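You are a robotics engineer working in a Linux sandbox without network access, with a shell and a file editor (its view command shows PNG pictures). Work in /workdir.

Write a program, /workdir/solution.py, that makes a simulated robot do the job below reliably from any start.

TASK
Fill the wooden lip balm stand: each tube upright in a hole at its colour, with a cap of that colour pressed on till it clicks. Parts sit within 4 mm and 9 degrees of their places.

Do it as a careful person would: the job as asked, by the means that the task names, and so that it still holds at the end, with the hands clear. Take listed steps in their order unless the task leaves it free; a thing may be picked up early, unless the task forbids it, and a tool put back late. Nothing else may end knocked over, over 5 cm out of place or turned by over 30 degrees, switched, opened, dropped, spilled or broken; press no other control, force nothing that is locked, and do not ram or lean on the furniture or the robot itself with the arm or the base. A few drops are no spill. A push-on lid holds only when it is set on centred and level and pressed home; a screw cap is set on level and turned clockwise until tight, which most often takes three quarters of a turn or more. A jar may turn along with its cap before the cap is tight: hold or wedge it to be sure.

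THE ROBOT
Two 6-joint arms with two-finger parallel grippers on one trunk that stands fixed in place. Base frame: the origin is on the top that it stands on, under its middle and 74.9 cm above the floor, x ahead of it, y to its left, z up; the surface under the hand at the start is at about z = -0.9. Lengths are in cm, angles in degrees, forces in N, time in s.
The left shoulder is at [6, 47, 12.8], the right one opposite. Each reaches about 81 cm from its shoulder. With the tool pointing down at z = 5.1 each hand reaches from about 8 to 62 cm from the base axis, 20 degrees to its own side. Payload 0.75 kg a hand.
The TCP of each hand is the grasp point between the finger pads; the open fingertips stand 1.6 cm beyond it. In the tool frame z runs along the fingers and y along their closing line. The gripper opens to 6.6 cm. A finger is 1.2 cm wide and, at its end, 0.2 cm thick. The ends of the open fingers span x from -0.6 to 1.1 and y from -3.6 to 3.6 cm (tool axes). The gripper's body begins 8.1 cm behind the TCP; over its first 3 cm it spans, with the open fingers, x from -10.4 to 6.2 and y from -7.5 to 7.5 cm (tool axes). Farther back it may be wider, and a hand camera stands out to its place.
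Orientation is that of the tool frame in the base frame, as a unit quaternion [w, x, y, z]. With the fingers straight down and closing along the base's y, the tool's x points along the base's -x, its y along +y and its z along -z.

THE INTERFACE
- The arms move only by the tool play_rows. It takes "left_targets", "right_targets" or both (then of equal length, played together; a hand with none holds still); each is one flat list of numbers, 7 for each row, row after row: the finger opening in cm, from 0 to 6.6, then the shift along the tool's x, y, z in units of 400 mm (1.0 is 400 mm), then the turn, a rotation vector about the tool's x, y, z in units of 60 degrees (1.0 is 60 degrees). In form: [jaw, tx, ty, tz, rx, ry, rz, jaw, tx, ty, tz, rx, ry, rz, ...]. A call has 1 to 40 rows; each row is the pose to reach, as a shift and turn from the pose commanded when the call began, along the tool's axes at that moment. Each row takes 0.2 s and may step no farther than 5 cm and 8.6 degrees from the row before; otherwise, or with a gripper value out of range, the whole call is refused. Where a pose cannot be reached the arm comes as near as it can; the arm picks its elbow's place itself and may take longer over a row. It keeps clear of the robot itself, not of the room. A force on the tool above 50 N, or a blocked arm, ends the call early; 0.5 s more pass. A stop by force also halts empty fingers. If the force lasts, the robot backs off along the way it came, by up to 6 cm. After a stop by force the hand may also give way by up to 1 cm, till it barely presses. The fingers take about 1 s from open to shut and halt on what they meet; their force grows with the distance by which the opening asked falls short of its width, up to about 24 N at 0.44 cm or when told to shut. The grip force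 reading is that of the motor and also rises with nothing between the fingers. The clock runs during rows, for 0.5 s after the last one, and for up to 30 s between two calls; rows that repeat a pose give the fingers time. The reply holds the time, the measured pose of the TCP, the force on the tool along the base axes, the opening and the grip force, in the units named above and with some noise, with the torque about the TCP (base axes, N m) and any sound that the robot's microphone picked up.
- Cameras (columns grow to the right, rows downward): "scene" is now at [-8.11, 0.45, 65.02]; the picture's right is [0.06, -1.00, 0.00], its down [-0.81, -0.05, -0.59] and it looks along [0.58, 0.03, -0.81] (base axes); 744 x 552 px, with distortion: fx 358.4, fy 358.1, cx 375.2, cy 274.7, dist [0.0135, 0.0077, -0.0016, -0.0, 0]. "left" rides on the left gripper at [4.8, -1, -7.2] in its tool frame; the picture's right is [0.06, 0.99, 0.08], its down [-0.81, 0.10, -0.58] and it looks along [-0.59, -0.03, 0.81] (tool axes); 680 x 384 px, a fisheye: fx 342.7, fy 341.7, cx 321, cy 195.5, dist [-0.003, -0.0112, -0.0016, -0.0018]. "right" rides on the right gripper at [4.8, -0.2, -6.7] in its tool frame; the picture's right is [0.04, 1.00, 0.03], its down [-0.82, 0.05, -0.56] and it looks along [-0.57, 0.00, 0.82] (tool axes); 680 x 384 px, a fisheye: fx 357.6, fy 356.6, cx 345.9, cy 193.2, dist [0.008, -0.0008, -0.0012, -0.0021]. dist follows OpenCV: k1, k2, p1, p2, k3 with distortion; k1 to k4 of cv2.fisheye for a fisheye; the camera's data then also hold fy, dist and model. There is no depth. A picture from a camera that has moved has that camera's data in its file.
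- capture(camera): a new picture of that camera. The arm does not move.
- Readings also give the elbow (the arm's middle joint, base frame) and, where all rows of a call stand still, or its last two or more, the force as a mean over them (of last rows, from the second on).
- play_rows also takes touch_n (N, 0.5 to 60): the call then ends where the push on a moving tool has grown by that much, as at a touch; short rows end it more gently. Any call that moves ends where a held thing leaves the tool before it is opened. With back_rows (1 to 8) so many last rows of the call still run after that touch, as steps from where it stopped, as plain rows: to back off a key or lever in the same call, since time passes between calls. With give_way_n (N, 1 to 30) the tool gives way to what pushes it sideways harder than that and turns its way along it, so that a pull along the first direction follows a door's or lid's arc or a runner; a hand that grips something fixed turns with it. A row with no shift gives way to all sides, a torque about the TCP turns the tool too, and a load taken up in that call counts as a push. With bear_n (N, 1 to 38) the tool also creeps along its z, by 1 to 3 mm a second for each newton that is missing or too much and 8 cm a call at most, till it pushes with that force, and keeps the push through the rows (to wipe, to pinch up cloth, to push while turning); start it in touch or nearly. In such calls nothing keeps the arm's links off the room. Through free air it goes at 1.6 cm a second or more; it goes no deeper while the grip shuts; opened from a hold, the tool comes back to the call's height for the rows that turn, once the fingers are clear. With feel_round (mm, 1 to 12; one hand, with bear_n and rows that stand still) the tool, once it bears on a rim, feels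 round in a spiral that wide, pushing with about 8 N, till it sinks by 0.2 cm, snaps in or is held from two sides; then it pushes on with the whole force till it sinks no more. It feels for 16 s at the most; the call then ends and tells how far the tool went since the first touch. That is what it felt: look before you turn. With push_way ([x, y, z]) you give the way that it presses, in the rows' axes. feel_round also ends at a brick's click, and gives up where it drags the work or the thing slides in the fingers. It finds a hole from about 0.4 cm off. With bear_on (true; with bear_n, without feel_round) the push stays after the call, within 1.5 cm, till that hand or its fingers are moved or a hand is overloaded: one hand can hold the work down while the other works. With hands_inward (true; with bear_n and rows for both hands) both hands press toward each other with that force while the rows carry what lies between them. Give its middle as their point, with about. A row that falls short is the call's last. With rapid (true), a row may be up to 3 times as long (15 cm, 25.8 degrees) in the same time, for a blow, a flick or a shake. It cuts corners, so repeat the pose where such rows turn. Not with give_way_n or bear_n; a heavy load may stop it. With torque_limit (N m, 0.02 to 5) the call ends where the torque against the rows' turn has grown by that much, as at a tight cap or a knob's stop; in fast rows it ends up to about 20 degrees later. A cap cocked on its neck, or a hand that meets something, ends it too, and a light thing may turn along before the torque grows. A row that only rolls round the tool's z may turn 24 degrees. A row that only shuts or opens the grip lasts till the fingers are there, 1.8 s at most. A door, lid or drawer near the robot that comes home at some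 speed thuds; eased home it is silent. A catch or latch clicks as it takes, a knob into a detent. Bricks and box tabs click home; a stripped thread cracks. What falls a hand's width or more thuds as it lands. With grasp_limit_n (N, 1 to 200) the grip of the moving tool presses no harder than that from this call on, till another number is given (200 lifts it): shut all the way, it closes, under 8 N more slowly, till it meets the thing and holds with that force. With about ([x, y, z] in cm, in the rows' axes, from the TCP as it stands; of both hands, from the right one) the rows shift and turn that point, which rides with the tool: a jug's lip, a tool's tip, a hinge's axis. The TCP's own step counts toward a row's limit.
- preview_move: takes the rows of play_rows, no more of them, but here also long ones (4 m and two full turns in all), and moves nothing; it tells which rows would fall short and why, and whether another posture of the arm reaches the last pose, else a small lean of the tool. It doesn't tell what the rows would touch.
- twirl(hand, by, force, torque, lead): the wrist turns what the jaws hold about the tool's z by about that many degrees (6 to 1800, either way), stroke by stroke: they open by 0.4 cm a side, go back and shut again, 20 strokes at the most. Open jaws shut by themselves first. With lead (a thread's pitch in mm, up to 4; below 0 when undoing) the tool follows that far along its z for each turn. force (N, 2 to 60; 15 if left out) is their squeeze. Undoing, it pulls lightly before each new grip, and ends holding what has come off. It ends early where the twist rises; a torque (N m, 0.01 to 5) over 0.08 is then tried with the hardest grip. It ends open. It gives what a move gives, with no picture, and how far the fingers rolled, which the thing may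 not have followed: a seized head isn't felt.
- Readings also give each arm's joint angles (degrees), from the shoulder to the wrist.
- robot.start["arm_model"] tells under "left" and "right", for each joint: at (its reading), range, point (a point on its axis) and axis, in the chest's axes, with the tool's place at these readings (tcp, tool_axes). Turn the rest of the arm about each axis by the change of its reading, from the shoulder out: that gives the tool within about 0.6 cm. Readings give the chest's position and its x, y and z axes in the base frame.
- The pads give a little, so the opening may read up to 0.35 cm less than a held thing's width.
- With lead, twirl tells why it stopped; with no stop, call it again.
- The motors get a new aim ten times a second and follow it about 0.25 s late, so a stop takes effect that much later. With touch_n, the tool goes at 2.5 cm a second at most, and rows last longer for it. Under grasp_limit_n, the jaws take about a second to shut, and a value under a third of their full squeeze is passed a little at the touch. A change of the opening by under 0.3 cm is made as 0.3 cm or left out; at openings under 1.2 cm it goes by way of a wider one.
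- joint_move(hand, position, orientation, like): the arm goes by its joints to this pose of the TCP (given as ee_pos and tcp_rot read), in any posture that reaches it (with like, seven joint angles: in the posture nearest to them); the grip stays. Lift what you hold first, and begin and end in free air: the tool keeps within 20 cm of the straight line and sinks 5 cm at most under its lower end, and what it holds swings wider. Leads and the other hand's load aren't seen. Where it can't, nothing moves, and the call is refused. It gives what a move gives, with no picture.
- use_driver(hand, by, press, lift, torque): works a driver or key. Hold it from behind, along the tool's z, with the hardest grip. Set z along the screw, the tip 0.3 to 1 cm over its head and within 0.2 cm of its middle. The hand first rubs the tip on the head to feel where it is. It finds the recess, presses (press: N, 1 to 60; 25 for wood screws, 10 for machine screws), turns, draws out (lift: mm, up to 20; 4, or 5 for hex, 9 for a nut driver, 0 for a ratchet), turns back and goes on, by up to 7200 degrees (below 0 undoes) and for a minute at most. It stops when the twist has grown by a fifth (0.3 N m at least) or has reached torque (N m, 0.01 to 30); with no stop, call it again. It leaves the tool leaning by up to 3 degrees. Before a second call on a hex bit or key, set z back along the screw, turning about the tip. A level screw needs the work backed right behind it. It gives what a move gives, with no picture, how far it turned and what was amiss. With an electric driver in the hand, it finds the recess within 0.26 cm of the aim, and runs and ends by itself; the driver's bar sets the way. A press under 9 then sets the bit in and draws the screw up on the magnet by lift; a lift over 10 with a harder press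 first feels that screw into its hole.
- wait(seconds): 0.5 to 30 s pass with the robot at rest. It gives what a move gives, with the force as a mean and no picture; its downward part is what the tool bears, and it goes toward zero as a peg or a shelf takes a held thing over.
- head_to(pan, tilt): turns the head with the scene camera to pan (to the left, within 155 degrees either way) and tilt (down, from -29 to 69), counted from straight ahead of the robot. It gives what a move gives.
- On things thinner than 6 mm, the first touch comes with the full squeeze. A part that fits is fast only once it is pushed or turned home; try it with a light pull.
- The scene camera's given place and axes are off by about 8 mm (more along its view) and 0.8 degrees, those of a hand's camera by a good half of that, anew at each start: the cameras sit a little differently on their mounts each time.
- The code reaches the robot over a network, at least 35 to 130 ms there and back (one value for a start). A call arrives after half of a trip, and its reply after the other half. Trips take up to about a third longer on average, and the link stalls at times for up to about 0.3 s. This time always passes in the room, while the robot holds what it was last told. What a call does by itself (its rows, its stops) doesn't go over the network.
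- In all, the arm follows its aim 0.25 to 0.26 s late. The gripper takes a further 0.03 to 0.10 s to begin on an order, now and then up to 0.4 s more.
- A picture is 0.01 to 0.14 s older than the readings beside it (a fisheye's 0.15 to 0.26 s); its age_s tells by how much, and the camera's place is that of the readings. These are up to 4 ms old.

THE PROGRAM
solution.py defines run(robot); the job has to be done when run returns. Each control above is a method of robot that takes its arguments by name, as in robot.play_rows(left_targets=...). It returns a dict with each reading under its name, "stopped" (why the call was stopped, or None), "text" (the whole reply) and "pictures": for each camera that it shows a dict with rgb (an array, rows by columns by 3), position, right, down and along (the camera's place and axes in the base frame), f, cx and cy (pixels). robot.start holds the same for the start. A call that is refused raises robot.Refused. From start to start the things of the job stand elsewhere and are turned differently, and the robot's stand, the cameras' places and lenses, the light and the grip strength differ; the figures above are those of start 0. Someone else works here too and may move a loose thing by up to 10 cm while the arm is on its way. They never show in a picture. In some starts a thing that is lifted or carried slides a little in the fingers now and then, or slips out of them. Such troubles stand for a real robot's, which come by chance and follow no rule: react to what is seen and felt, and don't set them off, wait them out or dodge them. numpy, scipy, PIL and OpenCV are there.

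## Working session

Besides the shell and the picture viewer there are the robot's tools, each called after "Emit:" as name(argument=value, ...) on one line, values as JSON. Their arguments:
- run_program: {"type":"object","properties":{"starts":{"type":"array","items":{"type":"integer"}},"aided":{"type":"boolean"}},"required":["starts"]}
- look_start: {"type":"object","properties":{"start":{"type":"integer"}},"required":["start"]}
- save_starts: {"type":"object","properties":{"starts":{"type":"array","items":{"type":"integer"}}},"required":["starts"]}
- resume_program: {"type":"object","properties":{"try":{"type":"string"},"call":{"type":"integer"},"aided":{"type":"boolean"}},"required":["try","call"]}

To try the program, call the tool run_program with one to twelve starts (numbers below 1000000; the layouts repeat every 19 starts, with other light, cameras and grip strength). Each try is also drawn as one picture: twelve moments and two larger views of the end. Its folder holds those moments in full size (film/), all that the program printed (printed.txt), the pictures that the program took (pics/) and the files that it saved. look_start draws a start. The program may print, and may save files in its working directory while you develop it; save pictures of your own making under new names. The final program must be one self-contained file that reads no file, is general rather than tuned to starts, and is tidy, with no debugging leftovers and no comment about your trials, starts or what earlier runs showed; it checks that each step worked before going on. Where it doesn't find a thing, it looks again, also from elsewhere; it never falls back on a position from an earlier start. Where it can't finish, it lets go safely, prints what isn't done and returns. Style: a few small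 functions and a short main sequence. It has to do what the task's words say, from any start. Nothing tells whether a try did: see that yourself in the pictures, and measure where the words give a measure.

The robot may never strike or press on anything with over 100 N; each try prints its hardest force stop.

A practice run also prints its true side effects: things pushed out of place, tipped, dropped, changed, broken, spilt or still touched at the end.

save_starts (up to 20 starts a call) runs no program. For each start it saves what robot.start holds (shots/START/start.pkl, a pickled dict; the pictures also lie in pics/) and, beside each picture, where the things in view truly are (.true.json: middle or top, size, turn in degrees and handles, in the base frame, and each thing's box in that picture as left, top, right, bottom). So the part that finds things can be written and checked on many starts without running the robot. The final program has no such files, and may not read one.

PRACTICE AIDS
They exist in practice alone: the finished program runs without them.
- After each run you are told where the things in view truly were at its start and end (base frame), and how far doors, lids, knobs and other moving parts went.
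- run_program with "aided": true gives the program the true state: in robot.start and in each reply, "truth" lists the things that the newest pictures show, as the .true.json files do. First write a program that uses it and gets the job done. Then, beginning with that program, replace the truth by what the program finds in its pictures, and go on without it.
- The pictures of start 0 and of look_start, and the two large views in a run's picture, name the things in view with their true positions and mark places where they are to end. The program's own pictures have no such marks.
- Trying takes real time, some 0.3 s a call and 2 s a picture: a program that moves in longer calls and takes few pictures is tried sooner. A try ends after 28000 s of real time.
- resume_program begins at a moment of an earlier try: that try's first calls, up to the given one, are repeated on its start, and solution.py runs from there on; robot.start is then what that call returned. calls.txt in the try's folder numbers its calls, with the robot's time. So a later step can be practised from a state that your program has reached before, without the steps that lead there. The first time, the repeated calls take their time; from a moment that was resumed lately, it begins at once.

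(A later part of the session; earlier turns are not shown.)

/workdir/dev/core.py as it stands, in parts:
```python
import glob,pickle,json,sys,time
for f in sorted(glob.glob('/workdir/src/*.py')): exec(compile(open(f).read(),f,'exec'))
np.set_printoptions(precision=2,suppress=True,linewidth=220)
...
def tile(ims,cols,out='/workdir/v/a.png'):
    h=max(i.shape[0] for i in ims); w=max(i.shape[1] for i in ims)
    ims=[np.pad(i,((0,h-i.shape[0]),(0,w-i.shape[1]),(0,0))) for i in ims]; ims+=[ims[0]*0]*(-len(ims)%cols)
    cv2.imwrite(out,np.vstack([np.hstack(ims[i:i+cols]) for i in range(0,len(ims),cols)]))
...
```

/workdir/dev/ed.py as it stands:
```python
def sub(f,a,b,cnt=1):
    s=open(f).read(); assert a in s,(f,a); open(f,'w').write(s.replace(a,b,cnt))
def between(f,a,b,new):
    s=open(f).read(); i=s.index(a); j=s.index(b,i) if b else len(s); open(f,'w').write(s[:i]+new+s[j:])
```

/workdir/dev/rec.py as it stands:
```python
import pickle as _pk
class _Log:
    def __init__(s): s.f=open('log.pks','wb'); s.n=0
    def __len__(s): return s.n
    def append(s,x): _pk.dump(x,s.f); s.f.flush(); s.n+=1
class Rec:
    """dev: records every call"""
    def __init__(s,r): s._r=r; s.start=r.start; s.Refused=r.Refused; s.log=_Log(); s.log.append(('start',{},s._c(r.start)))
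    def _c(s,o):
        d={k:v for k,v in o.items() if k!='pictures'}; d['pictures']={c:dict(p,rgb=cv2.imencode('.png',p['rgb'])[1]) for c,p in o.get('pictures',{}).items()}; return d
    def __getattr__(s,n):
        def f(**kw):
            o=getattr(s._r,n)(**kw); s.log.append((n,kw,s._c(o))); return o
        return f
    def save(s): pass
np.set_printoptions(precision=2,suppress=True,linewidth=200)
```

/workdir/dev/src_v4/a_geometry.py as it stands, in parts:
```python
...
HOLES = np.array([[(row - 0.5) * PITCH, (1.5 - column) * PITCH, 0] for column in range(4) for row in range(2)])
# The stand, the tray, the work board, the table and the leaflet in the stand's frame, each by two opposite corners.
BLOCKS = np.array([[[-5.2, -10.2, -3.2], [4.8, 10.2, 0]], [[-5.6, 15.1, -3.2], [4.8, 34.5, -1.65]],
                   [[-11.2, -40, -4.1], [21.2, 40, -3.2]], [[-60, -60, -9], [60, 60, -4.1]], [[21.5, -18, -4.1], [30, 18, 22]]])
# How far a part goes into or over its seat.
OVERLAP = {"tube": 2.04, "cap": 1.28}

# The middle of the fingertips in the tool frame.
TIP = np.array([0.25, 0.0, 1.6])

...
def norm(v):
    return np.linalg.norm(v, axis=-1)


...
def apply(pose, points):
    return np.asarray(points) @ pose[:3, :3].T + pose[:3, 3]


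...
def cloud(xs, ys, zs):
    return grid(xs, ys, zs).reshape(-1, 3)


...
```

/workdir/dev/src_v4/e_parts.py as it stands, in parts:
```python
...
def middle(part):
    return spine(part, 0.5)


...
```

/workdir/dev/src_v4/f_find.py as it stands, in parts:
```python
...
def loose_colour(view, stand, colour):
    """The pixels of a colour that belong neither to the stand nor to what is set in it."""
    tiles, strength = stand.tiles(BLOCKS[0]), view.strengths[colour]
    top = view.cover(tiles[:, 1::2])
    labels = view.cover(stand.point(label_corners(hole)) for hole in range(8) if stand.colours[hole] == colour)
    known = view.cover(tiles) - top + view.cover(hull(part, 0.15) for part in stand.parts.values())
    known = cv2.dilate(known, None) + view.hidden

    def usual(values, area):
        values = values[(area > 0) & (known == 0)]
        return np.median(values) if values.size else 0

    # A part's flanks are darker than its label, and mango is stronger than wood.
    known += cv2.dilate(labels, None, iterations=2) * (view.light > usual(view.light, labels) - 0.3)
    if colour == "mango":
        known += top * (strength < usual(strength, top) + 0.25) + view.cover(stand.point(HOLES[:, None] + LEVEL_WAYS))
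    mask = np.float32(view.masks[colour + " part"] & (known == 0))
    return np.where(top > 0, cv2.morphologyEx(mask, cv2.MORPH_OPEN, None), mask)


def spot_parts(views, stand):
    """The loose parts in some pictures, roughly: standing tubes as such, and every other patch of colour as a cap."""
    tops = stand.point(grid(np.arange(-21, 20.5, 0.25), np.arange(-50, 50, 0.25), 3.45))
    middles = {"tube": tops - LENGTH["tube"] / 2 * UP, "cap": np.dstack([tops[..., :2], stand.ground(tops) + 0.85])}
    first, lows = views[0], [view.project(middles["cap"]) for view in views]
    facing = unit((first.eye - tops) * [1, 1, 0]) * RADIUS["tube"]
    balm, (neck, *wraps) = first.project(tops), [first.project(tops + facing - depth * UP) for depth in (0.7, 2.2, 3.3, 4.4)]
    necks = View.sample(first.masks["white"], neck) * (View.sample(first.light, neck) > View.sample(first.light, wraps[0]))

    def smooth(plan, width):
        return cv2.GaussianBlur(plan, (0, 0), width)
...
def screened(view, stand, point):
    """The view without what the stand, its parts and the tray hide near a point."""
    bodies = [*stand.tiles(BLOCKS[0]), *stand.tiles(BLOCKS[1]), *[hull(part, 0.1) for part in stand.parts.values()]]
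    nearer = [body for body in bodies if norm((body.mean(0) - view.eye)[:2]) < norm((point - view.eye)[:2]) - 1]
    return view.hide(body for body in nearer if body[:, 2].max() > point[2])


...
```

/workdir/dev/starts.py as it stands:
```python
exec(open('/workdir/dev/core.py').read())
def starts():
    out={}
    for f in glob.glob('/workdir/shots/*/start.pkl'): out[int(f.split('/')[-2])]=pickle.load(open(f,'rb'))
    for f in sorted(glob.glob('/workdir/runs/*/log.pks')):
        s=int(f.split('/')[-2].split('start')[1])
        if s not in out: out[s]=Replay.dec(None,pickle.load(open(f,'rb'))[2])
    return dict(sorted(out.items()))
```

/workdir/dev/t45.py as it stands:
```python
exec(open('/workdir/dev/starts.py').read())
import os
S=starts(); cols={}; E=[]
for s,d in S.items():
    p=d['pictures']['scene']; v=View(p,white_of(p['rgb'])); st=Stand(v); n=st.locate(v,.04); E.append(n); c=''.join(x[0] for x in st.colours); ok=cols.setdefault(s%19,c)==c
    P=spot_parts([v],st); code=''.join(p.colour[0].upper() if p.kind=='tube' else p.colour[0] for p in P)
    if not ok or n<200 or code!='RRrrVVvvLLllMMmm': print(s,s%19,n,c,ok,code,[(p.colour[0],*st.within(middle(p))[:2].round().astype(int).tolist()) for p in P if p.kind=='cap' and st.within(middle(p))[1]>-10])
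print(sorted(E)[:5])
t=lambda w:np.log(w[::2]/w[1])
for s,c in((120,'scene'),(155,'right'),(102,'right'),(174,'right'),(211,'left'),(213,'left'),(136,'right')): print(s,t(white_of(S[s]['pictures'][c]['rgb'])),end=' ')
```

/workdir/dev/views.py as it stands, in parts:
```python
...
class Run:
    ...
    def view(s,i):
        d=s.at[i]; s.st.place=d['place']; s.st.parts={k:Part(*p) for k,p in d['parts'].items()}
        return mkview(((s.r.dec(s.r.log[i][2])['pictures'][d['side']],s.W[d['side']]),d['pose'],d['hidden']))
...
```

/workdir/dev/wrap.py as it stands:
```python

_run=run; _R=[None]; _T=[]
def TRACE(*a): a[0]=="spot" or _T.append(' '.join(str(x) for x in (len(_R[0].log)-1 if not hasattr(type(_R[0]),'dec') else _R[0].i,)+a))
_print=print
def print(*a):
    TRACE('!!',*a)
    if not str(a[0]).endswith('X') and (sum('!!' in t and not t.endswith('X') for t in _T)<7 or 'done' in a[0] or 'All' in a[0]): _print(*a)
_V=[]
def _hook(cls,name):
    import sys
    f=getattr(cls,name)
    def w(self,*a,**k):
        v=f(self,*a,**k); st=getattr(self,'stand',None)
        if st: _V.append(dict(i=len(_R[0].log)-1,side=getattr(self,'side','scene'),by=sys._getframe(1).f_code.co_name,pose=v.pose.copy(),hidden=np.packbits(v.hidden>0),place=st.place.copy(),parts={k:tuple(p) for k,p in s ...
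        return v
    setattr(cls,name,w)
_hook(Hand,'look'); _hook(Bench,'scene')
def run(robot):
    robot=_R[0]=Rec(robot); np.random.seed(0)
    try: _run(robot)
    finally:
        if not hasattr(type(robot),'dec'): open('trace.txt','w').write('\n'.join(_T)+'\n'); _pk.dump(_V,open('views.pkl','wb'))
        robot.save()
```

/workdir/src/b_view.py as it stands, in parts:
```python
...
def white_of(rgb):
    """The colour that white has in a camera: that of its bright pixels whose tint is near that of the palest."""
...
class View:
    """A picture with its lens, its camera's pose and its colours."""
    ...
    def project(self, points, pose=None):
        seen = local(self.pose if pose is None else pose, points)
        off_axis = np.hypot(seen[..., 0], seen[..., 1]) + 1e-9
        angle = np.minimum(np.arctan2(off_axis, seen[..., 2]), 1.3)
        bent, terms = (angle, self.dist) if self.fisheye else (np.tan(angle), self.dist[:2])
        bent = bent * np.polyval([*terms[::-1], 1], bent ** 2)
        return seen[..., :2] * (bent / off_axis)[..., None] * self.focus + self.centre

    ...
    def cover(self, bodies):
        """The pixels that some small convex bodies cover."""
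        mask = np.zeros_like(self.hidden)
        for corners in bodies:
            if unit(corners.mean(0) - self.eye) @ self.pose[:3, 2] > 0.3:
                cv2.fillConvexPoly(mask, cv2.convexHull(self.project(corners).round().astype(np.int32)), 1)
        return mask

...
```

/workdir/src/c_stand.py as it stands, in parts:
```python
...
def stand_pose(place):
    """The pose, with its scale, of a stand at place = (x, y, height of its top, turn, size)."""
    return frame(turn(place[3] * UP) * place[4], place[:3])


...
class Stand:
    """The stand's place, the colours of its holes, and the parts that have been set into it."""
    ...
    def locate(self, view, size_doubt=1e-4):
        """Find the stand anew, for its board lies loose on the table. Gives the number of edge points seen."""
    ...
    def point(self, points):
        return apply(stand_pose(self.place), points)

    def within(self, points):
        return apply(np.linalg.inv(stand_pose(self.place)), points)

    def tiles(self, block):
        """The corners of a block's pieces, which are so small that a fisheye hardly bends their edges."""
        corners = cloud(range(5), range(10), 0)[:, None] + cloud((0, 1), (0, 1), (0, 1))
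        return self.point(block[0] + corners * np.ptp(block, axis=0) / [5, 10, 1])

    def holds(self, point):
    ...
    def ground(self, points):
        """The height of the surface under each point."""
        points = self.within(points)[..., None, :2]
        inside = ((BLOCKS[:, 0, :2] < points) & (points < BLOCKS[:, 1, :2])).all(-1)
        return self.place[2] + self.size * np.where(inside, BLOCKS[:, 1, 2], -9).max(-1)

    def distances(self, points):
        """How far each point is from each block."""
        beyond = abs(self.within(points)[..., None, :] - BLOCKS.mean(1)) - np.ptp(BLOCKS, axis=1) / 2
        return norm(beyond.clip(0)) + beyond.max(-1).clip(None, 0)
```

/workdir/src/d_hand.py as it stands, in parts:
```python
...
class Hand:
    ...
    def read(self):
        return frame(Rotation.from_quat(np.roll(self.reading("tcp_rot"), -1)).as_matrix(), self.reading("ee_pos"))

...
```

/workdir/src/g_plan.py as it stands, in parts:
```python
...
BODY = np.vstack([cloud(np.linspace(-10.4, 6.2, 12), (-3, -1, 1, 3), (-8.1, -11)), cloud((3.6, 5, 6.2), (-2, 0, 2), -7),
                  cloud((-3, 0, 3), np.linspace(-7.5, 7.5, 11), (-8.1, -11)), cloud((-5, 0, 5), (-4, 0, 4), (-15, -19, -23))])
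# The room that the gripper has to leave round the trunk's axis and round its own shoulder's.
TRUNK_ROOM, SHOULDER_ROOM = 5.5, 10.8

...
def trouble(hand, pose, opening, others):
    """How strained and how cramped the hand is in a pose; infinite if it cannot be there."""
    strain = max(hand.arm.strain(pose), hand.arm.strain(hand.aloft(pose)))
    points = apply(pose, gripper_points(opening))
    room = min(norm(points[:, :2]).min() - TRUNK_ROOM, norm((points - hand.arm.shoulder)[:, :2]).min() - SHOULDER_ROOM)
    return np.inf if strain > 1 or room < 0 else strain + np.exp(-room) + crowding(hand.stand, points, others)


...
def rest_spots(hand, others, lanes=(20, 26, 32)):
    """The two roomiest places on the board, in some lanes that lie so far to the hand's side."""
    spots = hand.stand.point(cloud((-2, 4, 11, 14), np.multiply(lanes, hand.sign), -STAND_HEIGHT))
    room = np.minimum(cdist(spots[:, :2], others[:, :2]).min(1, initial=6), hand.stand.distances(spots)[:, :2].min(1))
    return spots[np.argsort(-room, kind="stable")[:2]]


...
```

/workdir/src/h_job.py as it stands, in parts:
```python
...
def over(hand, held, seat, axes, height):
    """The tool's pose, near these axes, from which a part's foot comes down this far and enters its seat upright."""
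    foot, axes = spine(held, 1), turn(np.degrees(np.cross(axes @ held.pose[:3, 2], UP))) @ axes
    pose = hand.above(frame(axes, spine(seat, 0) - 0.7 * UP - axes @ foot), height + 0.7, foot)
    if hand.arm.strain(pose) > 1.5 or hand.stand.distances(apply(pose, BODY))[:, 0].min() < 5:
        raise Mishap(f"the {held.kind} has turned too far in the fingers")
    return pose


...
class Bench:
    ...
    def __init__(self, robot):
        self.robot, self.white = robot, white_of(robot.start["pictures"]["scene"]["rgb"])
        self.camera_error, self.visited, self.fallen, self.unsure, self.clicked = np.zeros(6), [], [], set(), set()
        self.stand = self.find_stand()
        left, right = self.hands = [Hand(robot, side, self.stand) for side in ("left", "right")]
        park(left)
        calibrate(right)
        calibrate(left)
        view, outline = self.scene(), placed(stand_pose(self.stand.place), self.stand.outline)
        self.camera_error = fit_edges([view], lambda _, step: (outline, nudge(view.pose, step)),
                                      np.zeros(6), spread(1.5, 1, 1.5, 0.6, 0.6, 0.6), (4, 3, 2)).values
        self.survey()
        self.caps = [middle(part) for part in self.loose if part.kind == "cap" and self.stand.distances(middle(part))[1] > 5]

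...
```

View /workdir/v/a.png

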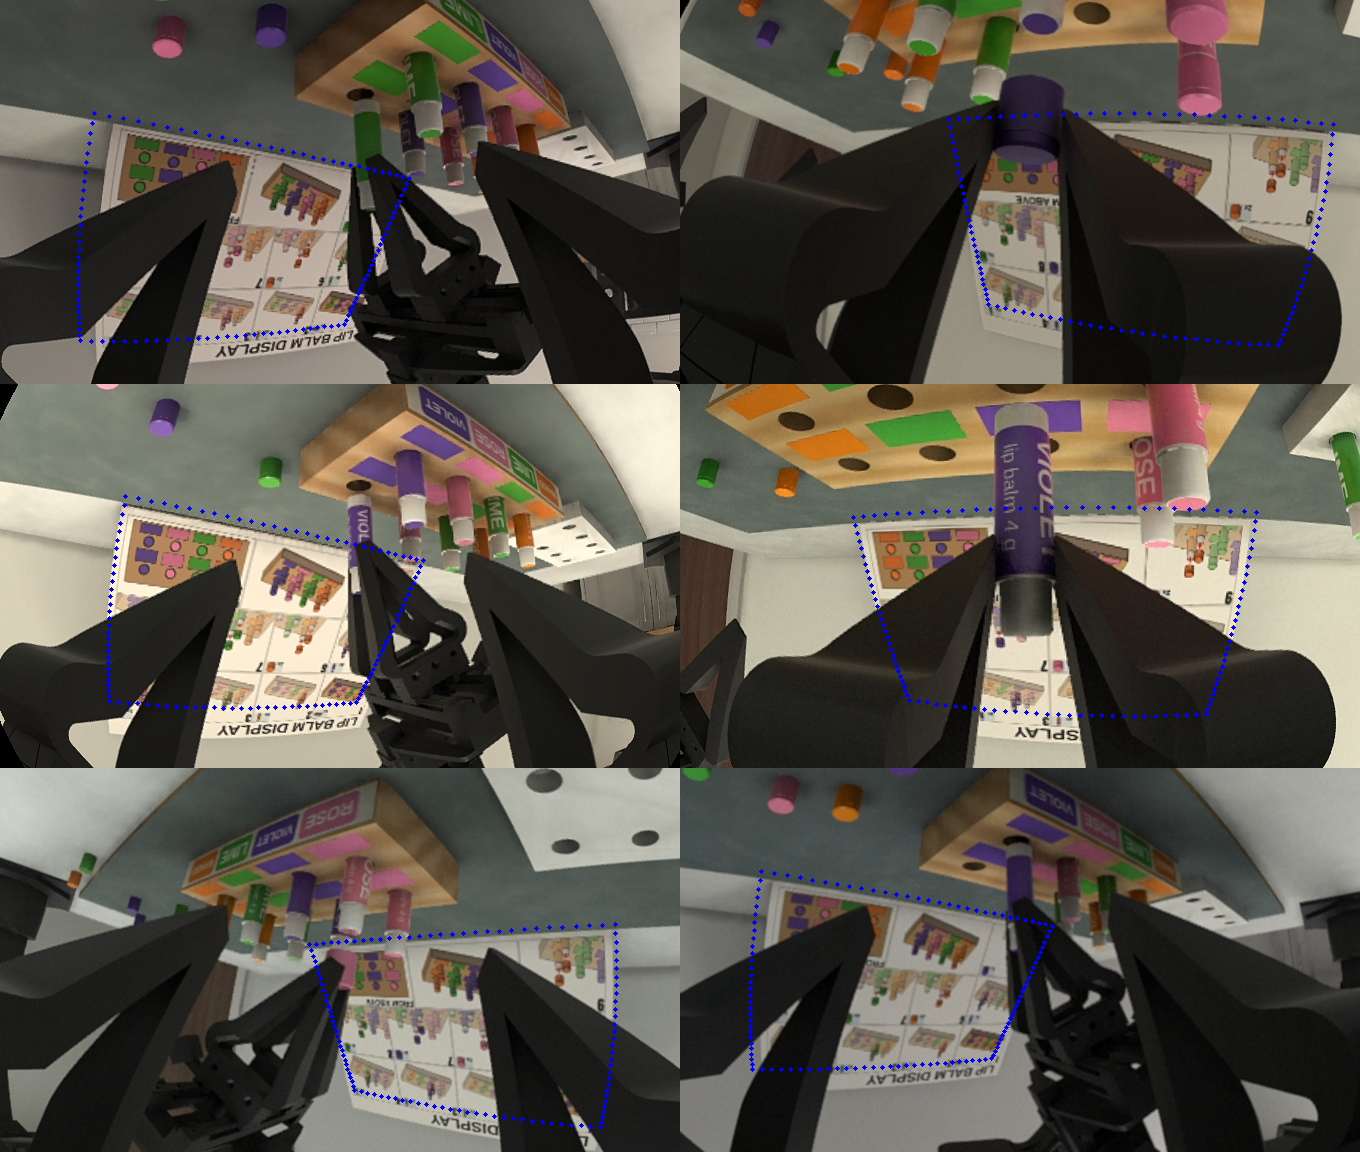

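```bash
cd /workdir && cat > dev/t49.py <<'E'
exec(open('/workdir/dev/views.py').read())
from scipy.optimize import least_squares
obs=[('017_start120',78,[(0,1,305,202),(0,-1,465,203),(1,1,293,64),(1,-1,485,68)]),('017_start120',748,[(0,-1,113,125),(1,-1,95,360)]),
('017_start116',550,[(0,-1,125,121),(1,-1,110,349),(0,1,420,181)]),('017_start117',324,[(0,-1,182,140),(0,1,571,136),(1,1,525,354)]),('017_start119',877,[(0,1,612,164)]),('017_start115',1393,[(1,-1,303,328),(0,1,650,133)])]
D=[]
for run,i,c in obs:
    R=Run(run); v=R.view(i); D.append((v,R.st.place.copy(),c))
for scaled in (0,1):
    def f(p):
        out=[]
        for v,place,c in D:
            S=stand_pose(np.r_[place[:4],1]); k=place[4]
            for top,side,x,y in c:
                q=np.array([p[0]*k,0,-4.1*k])+np.array([p[2]*top,side*p[1],p[3]*top+p[4]])*(k if scaled else 1)
                out+=list(v.project(apply(S,q))-[x,y])
        return np.array(out)
    r=least_squares(f,[24,18,10,25,0]); print(r.x,r.fun.round())
E
python3 dev/t49.py
```

```text
[22.55 20.72 14.46 25.36  0.75] [ 2. -3. -3. -3. -1.  1. -0. -2. -5. -1. -2.  1. -1. -1.  0. -2.  3.  1. -3. -0. -1. -0. -1.  1. -8.  0. -1. -2. -2. -1.]
[21.92 20.37 13.96 24.65  1.  ] [ 0. -1. -0. -1. -4. -0.  4. -4. -9. -1. -5.  6.  9.  1.  8. -9.  0.  0. -4.  0. -1.  0. -1.  1. -6.  1. -3. -4. -3. -1.]
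```

```bash
cd /workdir && cp -r src dev/src_v5 && cat > /tmp/p7.py <<'E'
exec(open('/workdir/dev/ed.py').read())
S='/workdir/src/'
between(S+'a_geometry.py','# The stand, the tray, the work board','# How far a part goes','''# The stand, the tray, the work board, the table and the leaflet in the stand's frame, each by two opposite corners.
BLOCKS = np.array([[[-5.2, -10.2, -3.2], [4.8, 10.2, 0]], [[-5.6, 15.1, -3.2], [4.8, 34.5, -1.65]],
                   [[-11.2, -40, -4.1], [21.2, 40, -3.2]], [[-60, -60, -9], [60, 60, -4.1]],
                   [[24.2, -21.5, -3.2], [26, 21.5, 23]]])
STAND, TRAY, BOARD, TABLE, LEAFLET = range(5)
# How far each block is set back for each cm of height: the leaflet leans.
SLANTS = np.outer([0, 0, 0, 0, 0.57], [1, 0, 0])
''')
sub(S+'c_stand.py','''        corners = cloud(range(5), range(10), 0)[:, None] + cloud((0, 1), (0, 1), (0, 1))
        return self.point(block[0] + corners * np.ptp(block, axis=0) / [5, 10, 1])
''','''        shares = (cloud(range(5), range(10), 0)[:, None] + cloud((0, 1), (0, 1), (0, 1))) / [5, 10, 1]
        corners = BLOCKS[block, 0] + (shares[..., ::-1] if block == LEAFLET else shares) * np.ptp(BLOCKS[block], axis=0)
        return self.point(corners + SLANTS[block] * corners[..., 2:])
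''')
sub(S+'c_stand.py','''        points = self.within(points)[..., None, :2]
        inside = ((BLOCKS[:, 0, :2] < points) & (points < BLOCKS[:, 1, :2])).all(-1)
        return self.place[2] + self.size * np.where(inside, BLOCKS[:, 1, 2], -9).max(-1)
''','''        points, blocks = self.within(points)[..., None, :2], BLOCKS[:LEAFLET]
        inside = ((blocks[:, 0, :2] < points) & (points < blocks[:, 1, :2])).all(-1)
        return self.place[2] + self.size * np.where(inside, blocks[:, 1, 2], -9).max(-1)
''')
sub(S+'c_stand.py','''        beyond = abs(self.within(points)[..., None, :] - BLOCKS.mean(1)) - np.ptp(BLOCKS, axis=1) / 2
''','''        points = self.within(points)[..., None, :]
        beyond = abs(points - SLANTS * points[..., 2:] - BLOCKS.mean(1)) - np.ptp(BLOCKS, axis=1) / 2
''')
f=S+'f_find.py'
sub(f,'belong neither to the stand nor to what is set in it','belong neither to the stand, nor to what is set in it, nor to the leaflet')
sub(f,'stand.tiles(BLOCKS[0]), view','stand.tiles(STAND), view')
sub(f,'cv2.dilate(known, None) + view.hidden','cv2.dilate(known, None) + view.cover(stand.tiles(LEAFLET)) + view.hidden')
sub(f,'np.arange(-21, 20.5, 0.25), np.arange(-50, 50, 0.25)','np.arange(-35, 28, 0.25), np.arange(-55, 55, 0.25)')
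sub(f,'[*stand.tiles(BLOCKS[0]), *stand.tiles(BLOCKS[1])','[*stand.tiles(STAND), *stand.tiles(TRAY)')
f=S+'g_plan.py'
sub(f,'TRUNK_ROOM, SHOULDER_ROOM = 5.5, 10.8','TRUNK_ROOM, SHOULDER_ROOM = 4.8, 10.8')
sub(f,'norm(points[:, :2]).min() - TRUNK_ROOM','norm(points[:, :2].clip([0, -np.inf])).min() - TRUNK_ROOM')
f=S+'h_job.py'
sub(f,'distances(apply(pose, BODY))[:, 0]','distances(apply(pose, BODY))[:, STAND]')
sub(f,'self.stand.distances(middle(part))[1]','self.stand.distances(middle(part))[TRAY]')
sub(S+'g_plan.py','hand.stand.distances(spots)[:, :2]','hand.stand.distances(spots)[:, [STAND, TRAY]]')
E
python3 /tmp/p7.py && grep -n "BLOCKS" src/*.py && time python3 dev/t45.py; cat dev/t40.py; cat dev/e13.py
```

```text
src/a_geometry.py:32:BLOCKS = np.array([[[-5.2, -10.2, -3.2], [4.8, 10.2, 0]], [[-5.6, 15.1, -3.2], [4.8, 34.5, -1.65]],
src/c_stand.py:85:        corners = BLOCKS[block, 0] + (shares[..., ::-1] if block == LEAFLET else shares) * np.ptp(BLOCKS[block], axis=0)
src/c_stand.py:94:        points, blocks = self.within(points)[..., None, :2], BLOCKS[:LEAFLET]
src/c_stand.py:101:        beyond = abs(points - SLANTS * points[..., 2:] - BLOCKS.mean(1)) - np.ptp(BLOCKS, axis=1) / 2
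src/h_job.py:61:    walls = BLOCKS[:, 1, 2] > stand.within(middle(part))[2] - 0.3
6 6 307 mmrrvvll True RRrrVVvvLLllMMMMMmm []
7 7 276 mmllrrvv True RRrrVVvvLLllMMMMMmm []
101 6 306 mmrrvvll True RRrrVVvvLLllMMMMmm []
120 6 282 mmrrvvll True RRrrVVvvLLllMMMMMmmmm [('m', -3, 33), ('m', -3, 28)]
121 7 308 mmllrrvv True RRrrVVvvLLllMMMMMmm []
139 6 276 mmrrvvll True RRrrVVvvLLllMMMMMmmm [('m', -3, 27)]
158 6 283 mmrrvvll True RRrrVVvvLLllMMMMMmm []
178 7 302 mmllrrvv True RRrrVVvvLLllMMMMMmm []
196 6 279 mmrrvvll True RRrrVVvvLLllMMMMMmm []
216 7 304 mmllrrvv True RRrrVVvvLLllMMMMMmm []
254 7 292 mmllrrvv True RRrrVVvvLLllMMMmm []
[np.int64(250), np.int64(256), np.int64(260), np.int64(262), np.int64(264)]
120 [ 0.25 -0.27] 155 [-0.08 -0.05] 102 [ 0.01 -0.07] 174 [-0.22  0.13] 211 [-0.05  0.03] 213 [ 0.13 -0.23] 136 [ 0.08 -0.11] exec(open('/workdir/dev/views.py').read())
# every failed inspect: what would recognise make of its views?
for dd in sorted(glob.glob(f'/workdir/runs/{sys.argv[1]}_start*/views.pkl')):
    run=dd.split('/')[-2]; R=Run(run); L=[l.split() for l in open(f'/workdir/runs/{run}/trace.txt')]; out=[]
    for a,b,c in zip(L,L[1:],L[2:]):
        if a[1]=='=====' and c[1]=='seated' and float(c[-1])<=.6:
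            V=[R.view(d['i']) for d in R.V if int(b[0])<d['i']<=int(c[0])]; st=R.st; goal=places(st,a[2],int(a[3]))[1]; V=[screened(v,st,spine(goal,.2)) for v in V]
            T=[t['p'] for d,f in strays(R) if d['i']==int(b[0]) for t in f if t['kind']==a[2]] if st.parts else []
            near=min([norm((t-middle(goal))[:2]) for t in T],default=99)
            try: p=recognise(V,goal,st); out.append(f"{a[2][0]}{near:.0f}:{p.kind} tilt{tilt_of(p.pose[:3,2]):.0f} err{min([norm(t-middle(p)) for t in T],default=99):.1f}")
            except Mishap as m: out.append(f"{a[2][0]}{near:.0f}:-")
    print(run,*out,sep=' | ')

import pickle
def run(robot):
    p=robot.start['pictures']['scene']; st=Stand(View(p,white_of(p['rgb']))); rng=np.random.default_rng(0); out=[]
    H=[Hand(robot,s,st) for s in ('left','right')]
    for h in H: park(h)
    while len(out)<1500:
        h=H[len(out)%5>0]; pose=frame(tool_axes(rng.uniform(-180,180),rng.uniform(-45,55))@turn([rng.normal(0,8),0,0]),[rng.uniform(6,30),h.sign*rng.uniform(-8,58),rng.choice([.8,2.5,6,15.5])])
        if h.arm.strain(pose)>1.2: continue
        o=nudge(h.aim,h.arm.slopes(h.aim)@h.slack); P=h.arm.path(o,pose,3); P=P[::-3][::-1]; rows=[]
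        for q in P:
            a,b=gap(o,q).reshape(2,3)@o[:3,:3]; rows+=[6.6,*(a/40).tolist(),*(b/60).tolist()]
        try: t=robot.preview_move(**{h.side+'_targets':rows})['text']
        except robot.Refused as e: t='REF '+str(e)
        out.append((h.side,pose,len(P),t))
    pickle.dump(out,open('prev.pkl','wb')); pickle.dump({k:v for k,v in robot.start.items() if k!='pictures'},open('st.pkl','wb'))
def TRACE(*a): pass
real	0m52.232s
user	0m52.070s
sys	0m2.324s
```

```bash
cd /workdir && cat > dev/t50.py <<'E'
exec(open('/workdir/dev/starts.py').read())
S=starts(); ims=[]
for s in (0,2,4,6,7,120):
    p=S[s]['pictures']['scene']; v=View(p,white_of(p['rgb'])); st=Stand(v); st.locate(v,.04); im=v.rgb[...,::-1].copy()
    C=np.array([[-35,-55,-4.1],[28,-55,-4.1],[28,55,-4.1],[-35,55,-4.1]])
    for q in v.project(st.point(np.vstack([np.linspace(C[k-1],C[k],40) for k in range(4)]))): cv2.circle(im,tuple(q.astype(int).tolist()),1,(255,0,0),-1)
    im[v.cover(st.tiles(LEAFLET))>0,1]//=2
    for q in spot_parts([v],st):
        if q.colour=='mango': cv2.circle(im,tuple(v.project(middle(q)).astype(int).tolist()),6,(0,255,255),1); print(s,q.kind,st.within(middle(q)).round())
    ims.append(cv2.resize(im,None,fx=.7,fy=.7,interpolation=cv2.INTER_AREA))
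tile(ims,3)
E
python3 dev/t50.py | grep -v "^[024] "
```

```text
6 tube [-3. 32.  1.]
6 tube [-3. 27.  1.]
6 tube [ 20. -55.   1.]
6 tube [ 15. -55.   1.]
6 tube [ 22. -55.   1.]
6 cap [ -6. -27.  -2.]
6 cap [ -6. -15.  -2.]
7 tube [-4. 18.  1.]
7 tube [ 2. 18.  1.]
7 tube [ -3. -55.   1.]
7 tube [  1. -55.   1.]
7 tube [ 18. -55.   1.]
7 cap [  3. -16.  -2.]
7 cap [ -9. -26.  -2.]
120 tube [ 17. -55.   0.]
120 tube [ 21. -55.   0.]
120 tube [ 11. -54.   0.]
120 tube [  0. -55.   0.]
120 tube [ 22. -54.   0.]
120 cap [ -6. -15.  -2.]
120 cap [ -6. -27.  -2.]
120 cap [-3. 33. -1.]
120 cap [-3. 28. -1.]
```

View /workdir/v/a.png

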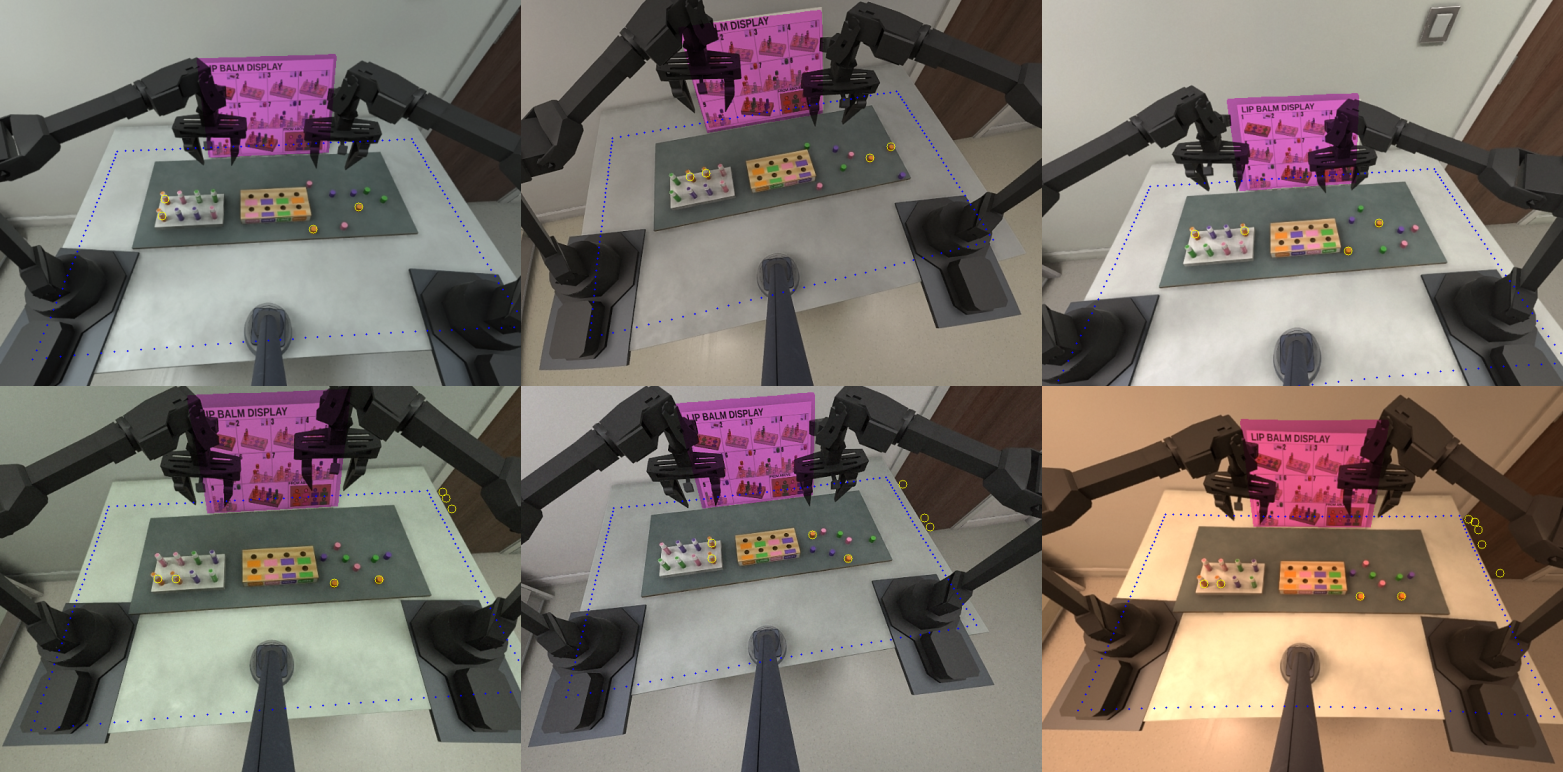

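```bash
cd /workdir && cat > /tmp/p8.py <<'E'
exec(open('/workdir/dev/ed.py').read())
S='/workdir/src/'
sub(S+'a_geometry.py','[[-60, -60, -9], [60, 60, -4.1]]','[[-35, -55, -9], [40, 55, -4.1]]')
f=S+'f_find.py'
sub(f,'"""The pixels of a colour that belong neither to the stand, nor to what is set in it, nor to the leaflet."""','"""The pixels of a colour on the table, but for those of the stand, of what is set in it and of the leaflet."""')
sub(f,'''    known = cv2.dilate(known, None) + view.cover(stand.tiles(LEAFLET)) + view.hidden
''','''    known = cv2.dilate(known, None) + view.hidden + view.cover(stand.tiles(LEAFLET))
    known += 1 - view.cover(stand.tiles(TABLE)[:, 1::2])
''')
E
python3 /tmp/p8.py && time python3 dev/t45.py && python3 dev/t21.py | cut -c1-70 | awk '{printf "%s | ", $0} NR%3==0{print ""}'
```

```text
[np.int64(250), np.int64(256), np.int64(260), np.int64(262), np.int64(264)]
120 [ 0.25 -0.27] 155 [-0.08 -0.05] 102 [ 0.01 -0.07] 174 [-0.22  0.13] 211 [-0.05  0.03] 213 [ 0.13 -0.23] 136 [ 0.08 -0.11] 0 tube  90 91 -91 h 0.69 0.94 [] 2.3 | 1 tube  0 0 25 h 3.28 0.8 [] 2.4 | 2 tube  90 90 -91 h 0.73 0.97 [] 2.4 | 
3 cap  0 0 28 h 0.85 0.95 [] 2.4 | 4 cap  180 178 -151 h 0.88 0.85 [] 2.4 | 5 tube  90 91 89 h 0.66 0.93 [] 2.3 | 
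6 tube  90 91 90 h 0.7 0.96 [] 2.3 | 7 cap  90 89 -91 h 0.83 0.95 [] 2.3 | 8 cap  0 1 170 h 0.84 0.97 [] 2.3 | 
9 tube  90 90 89 h 0.91 0.9 [] 2.4 | 10 cap  90 89 -90 h 0.84 0.84 [] 2.4 | 11 cap  0 0 -24 h 0.91 0.92 [] 2.4 | 
12 tube  90 89 90 h 0.87 0.88 [] 2.3 | 13 tube  90 90 90 h 0.73 0.93 [] 2.2 | 14 tube  90 90 -89 h 0.88 0.8 [] 2.2 | 
15 tube  90 90 91 h 0.79 0.98 [] 2.3 | 16 cap  90 90 -90 h 0.81 0.93 [] 2.4 | 17 cap  90 90 92 h 0.83 0.95 [] 2.3 | 
18 tube  90 91 -89 h 0.88 0.87 [] 2.2 | 19 cap  90 89 91 h 0.83 0.95 [] 2.3 | 20 cap  180 178 -1 h 0.86 0.95 [] 2.2 | 
21 tube  110 111 -63 h 1.53 0.94 [] 2.2 | 22 cap  90 89 -90 h 0.82 0.86 [] 2.2 | 23 cap  90 89 91 h 0.82 0.93 [] 2.3 | 
24 cap  180 179 -132 h 0.93 0.92 [] 2.3 | 25 tube  90 91 -89 h 0.79 0.93 [] 2.3 | 26 tube  90 90 -89 h 0.66 0.98 [] 2.3 | 
27 tube  90 91 91 h 0.66 0.96 [] 2.3 | 28 tube  90 90 90 h 0.79 0.86 [] 2.4 | 29 tube  0 0 122 h 3.11 0.86 [] 2.3 | 
30 tube  90 90 89 h 0.66 0.92 [] 2.3 | 31 tube  90 91 89 h 0.86 0.89 [] 2.3 | 32 tube  90 91 -90 h 0.71 0.93 [] 2.3 | 
33 cap  61 61 -92 h 0.49 0.88 [] 2.2 | 34 cap  90 89 -89 h 0.84 0.95 [] 2.2 | 35 cap  90 88 90 h 0.79 0.95 [] 2.1 | 
36 cap  90 89 -90 h 0.83 0.97 [] 2.4 | 37 tube  90 91 90 h 0.71 0.8 [] 2.3 | 38 cap  180 179 -113 h 0.98 0.9 [] 2.1 | 
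40 tube  90 90 90 h 0.72 0.94 [] 2.3 | 41 tube  90 90 -90 h 0.76 0.89 [] 2.3 | 42 tube  0 1 -176 h 3.44 0.82 [] 2.3 | 
43 tube  90 91 90 h 0.7 0.95 [] 2.3 | 44 cap  88 85 -84 h 0.89 0.88 [] 2.3 | 45 tube  0 0 -10 h 3.33 0.84 [] 2.4 | 
46 cap  90 90 91 h 0.74 0.94 [] 2.4 | 47 cap  90 89 91 h 0.8 0.95 [] 2.4 | 48 cap  90 92 -91 h 0.9 0.91 [] 2.2 | 
49 tube  90 91 90 h 0.82 0.88 [] 2.2 | 50 tube  90 91 -90 h 0.75 0.84 [] 2.3 | 51 cap  0 1 -102 h 0.88 0.95 [] 2.2 | 
52 cap  90 89 -90 h 0.76 0.97 [] 2.3 | 53 tube  90 91 90 h 0.78 0.91 [] 2.2 | 54 tube  90 90 91 h 0.76 0.93 [] 2.2 | 
55 tube  90 91 90 h 0.73 0.96 [] 2.2 | 56 tube  90 90 91 h 0.92 0.72 [] 2.3 | 57 tube  90 91 -89 h 0.87 0.87 [] 2.3 | 
real	0m54.788s
user	0m53.772s
sys	0m2.409s
```

```bash
cd /workdir && cat src/*.py dev/rec.py dev/wrap.py > solution.py && python3 -c "import solution" && df -h /workdir | tail -1
```

```text
/dev/vda        252G   16G   66G  19% /
```

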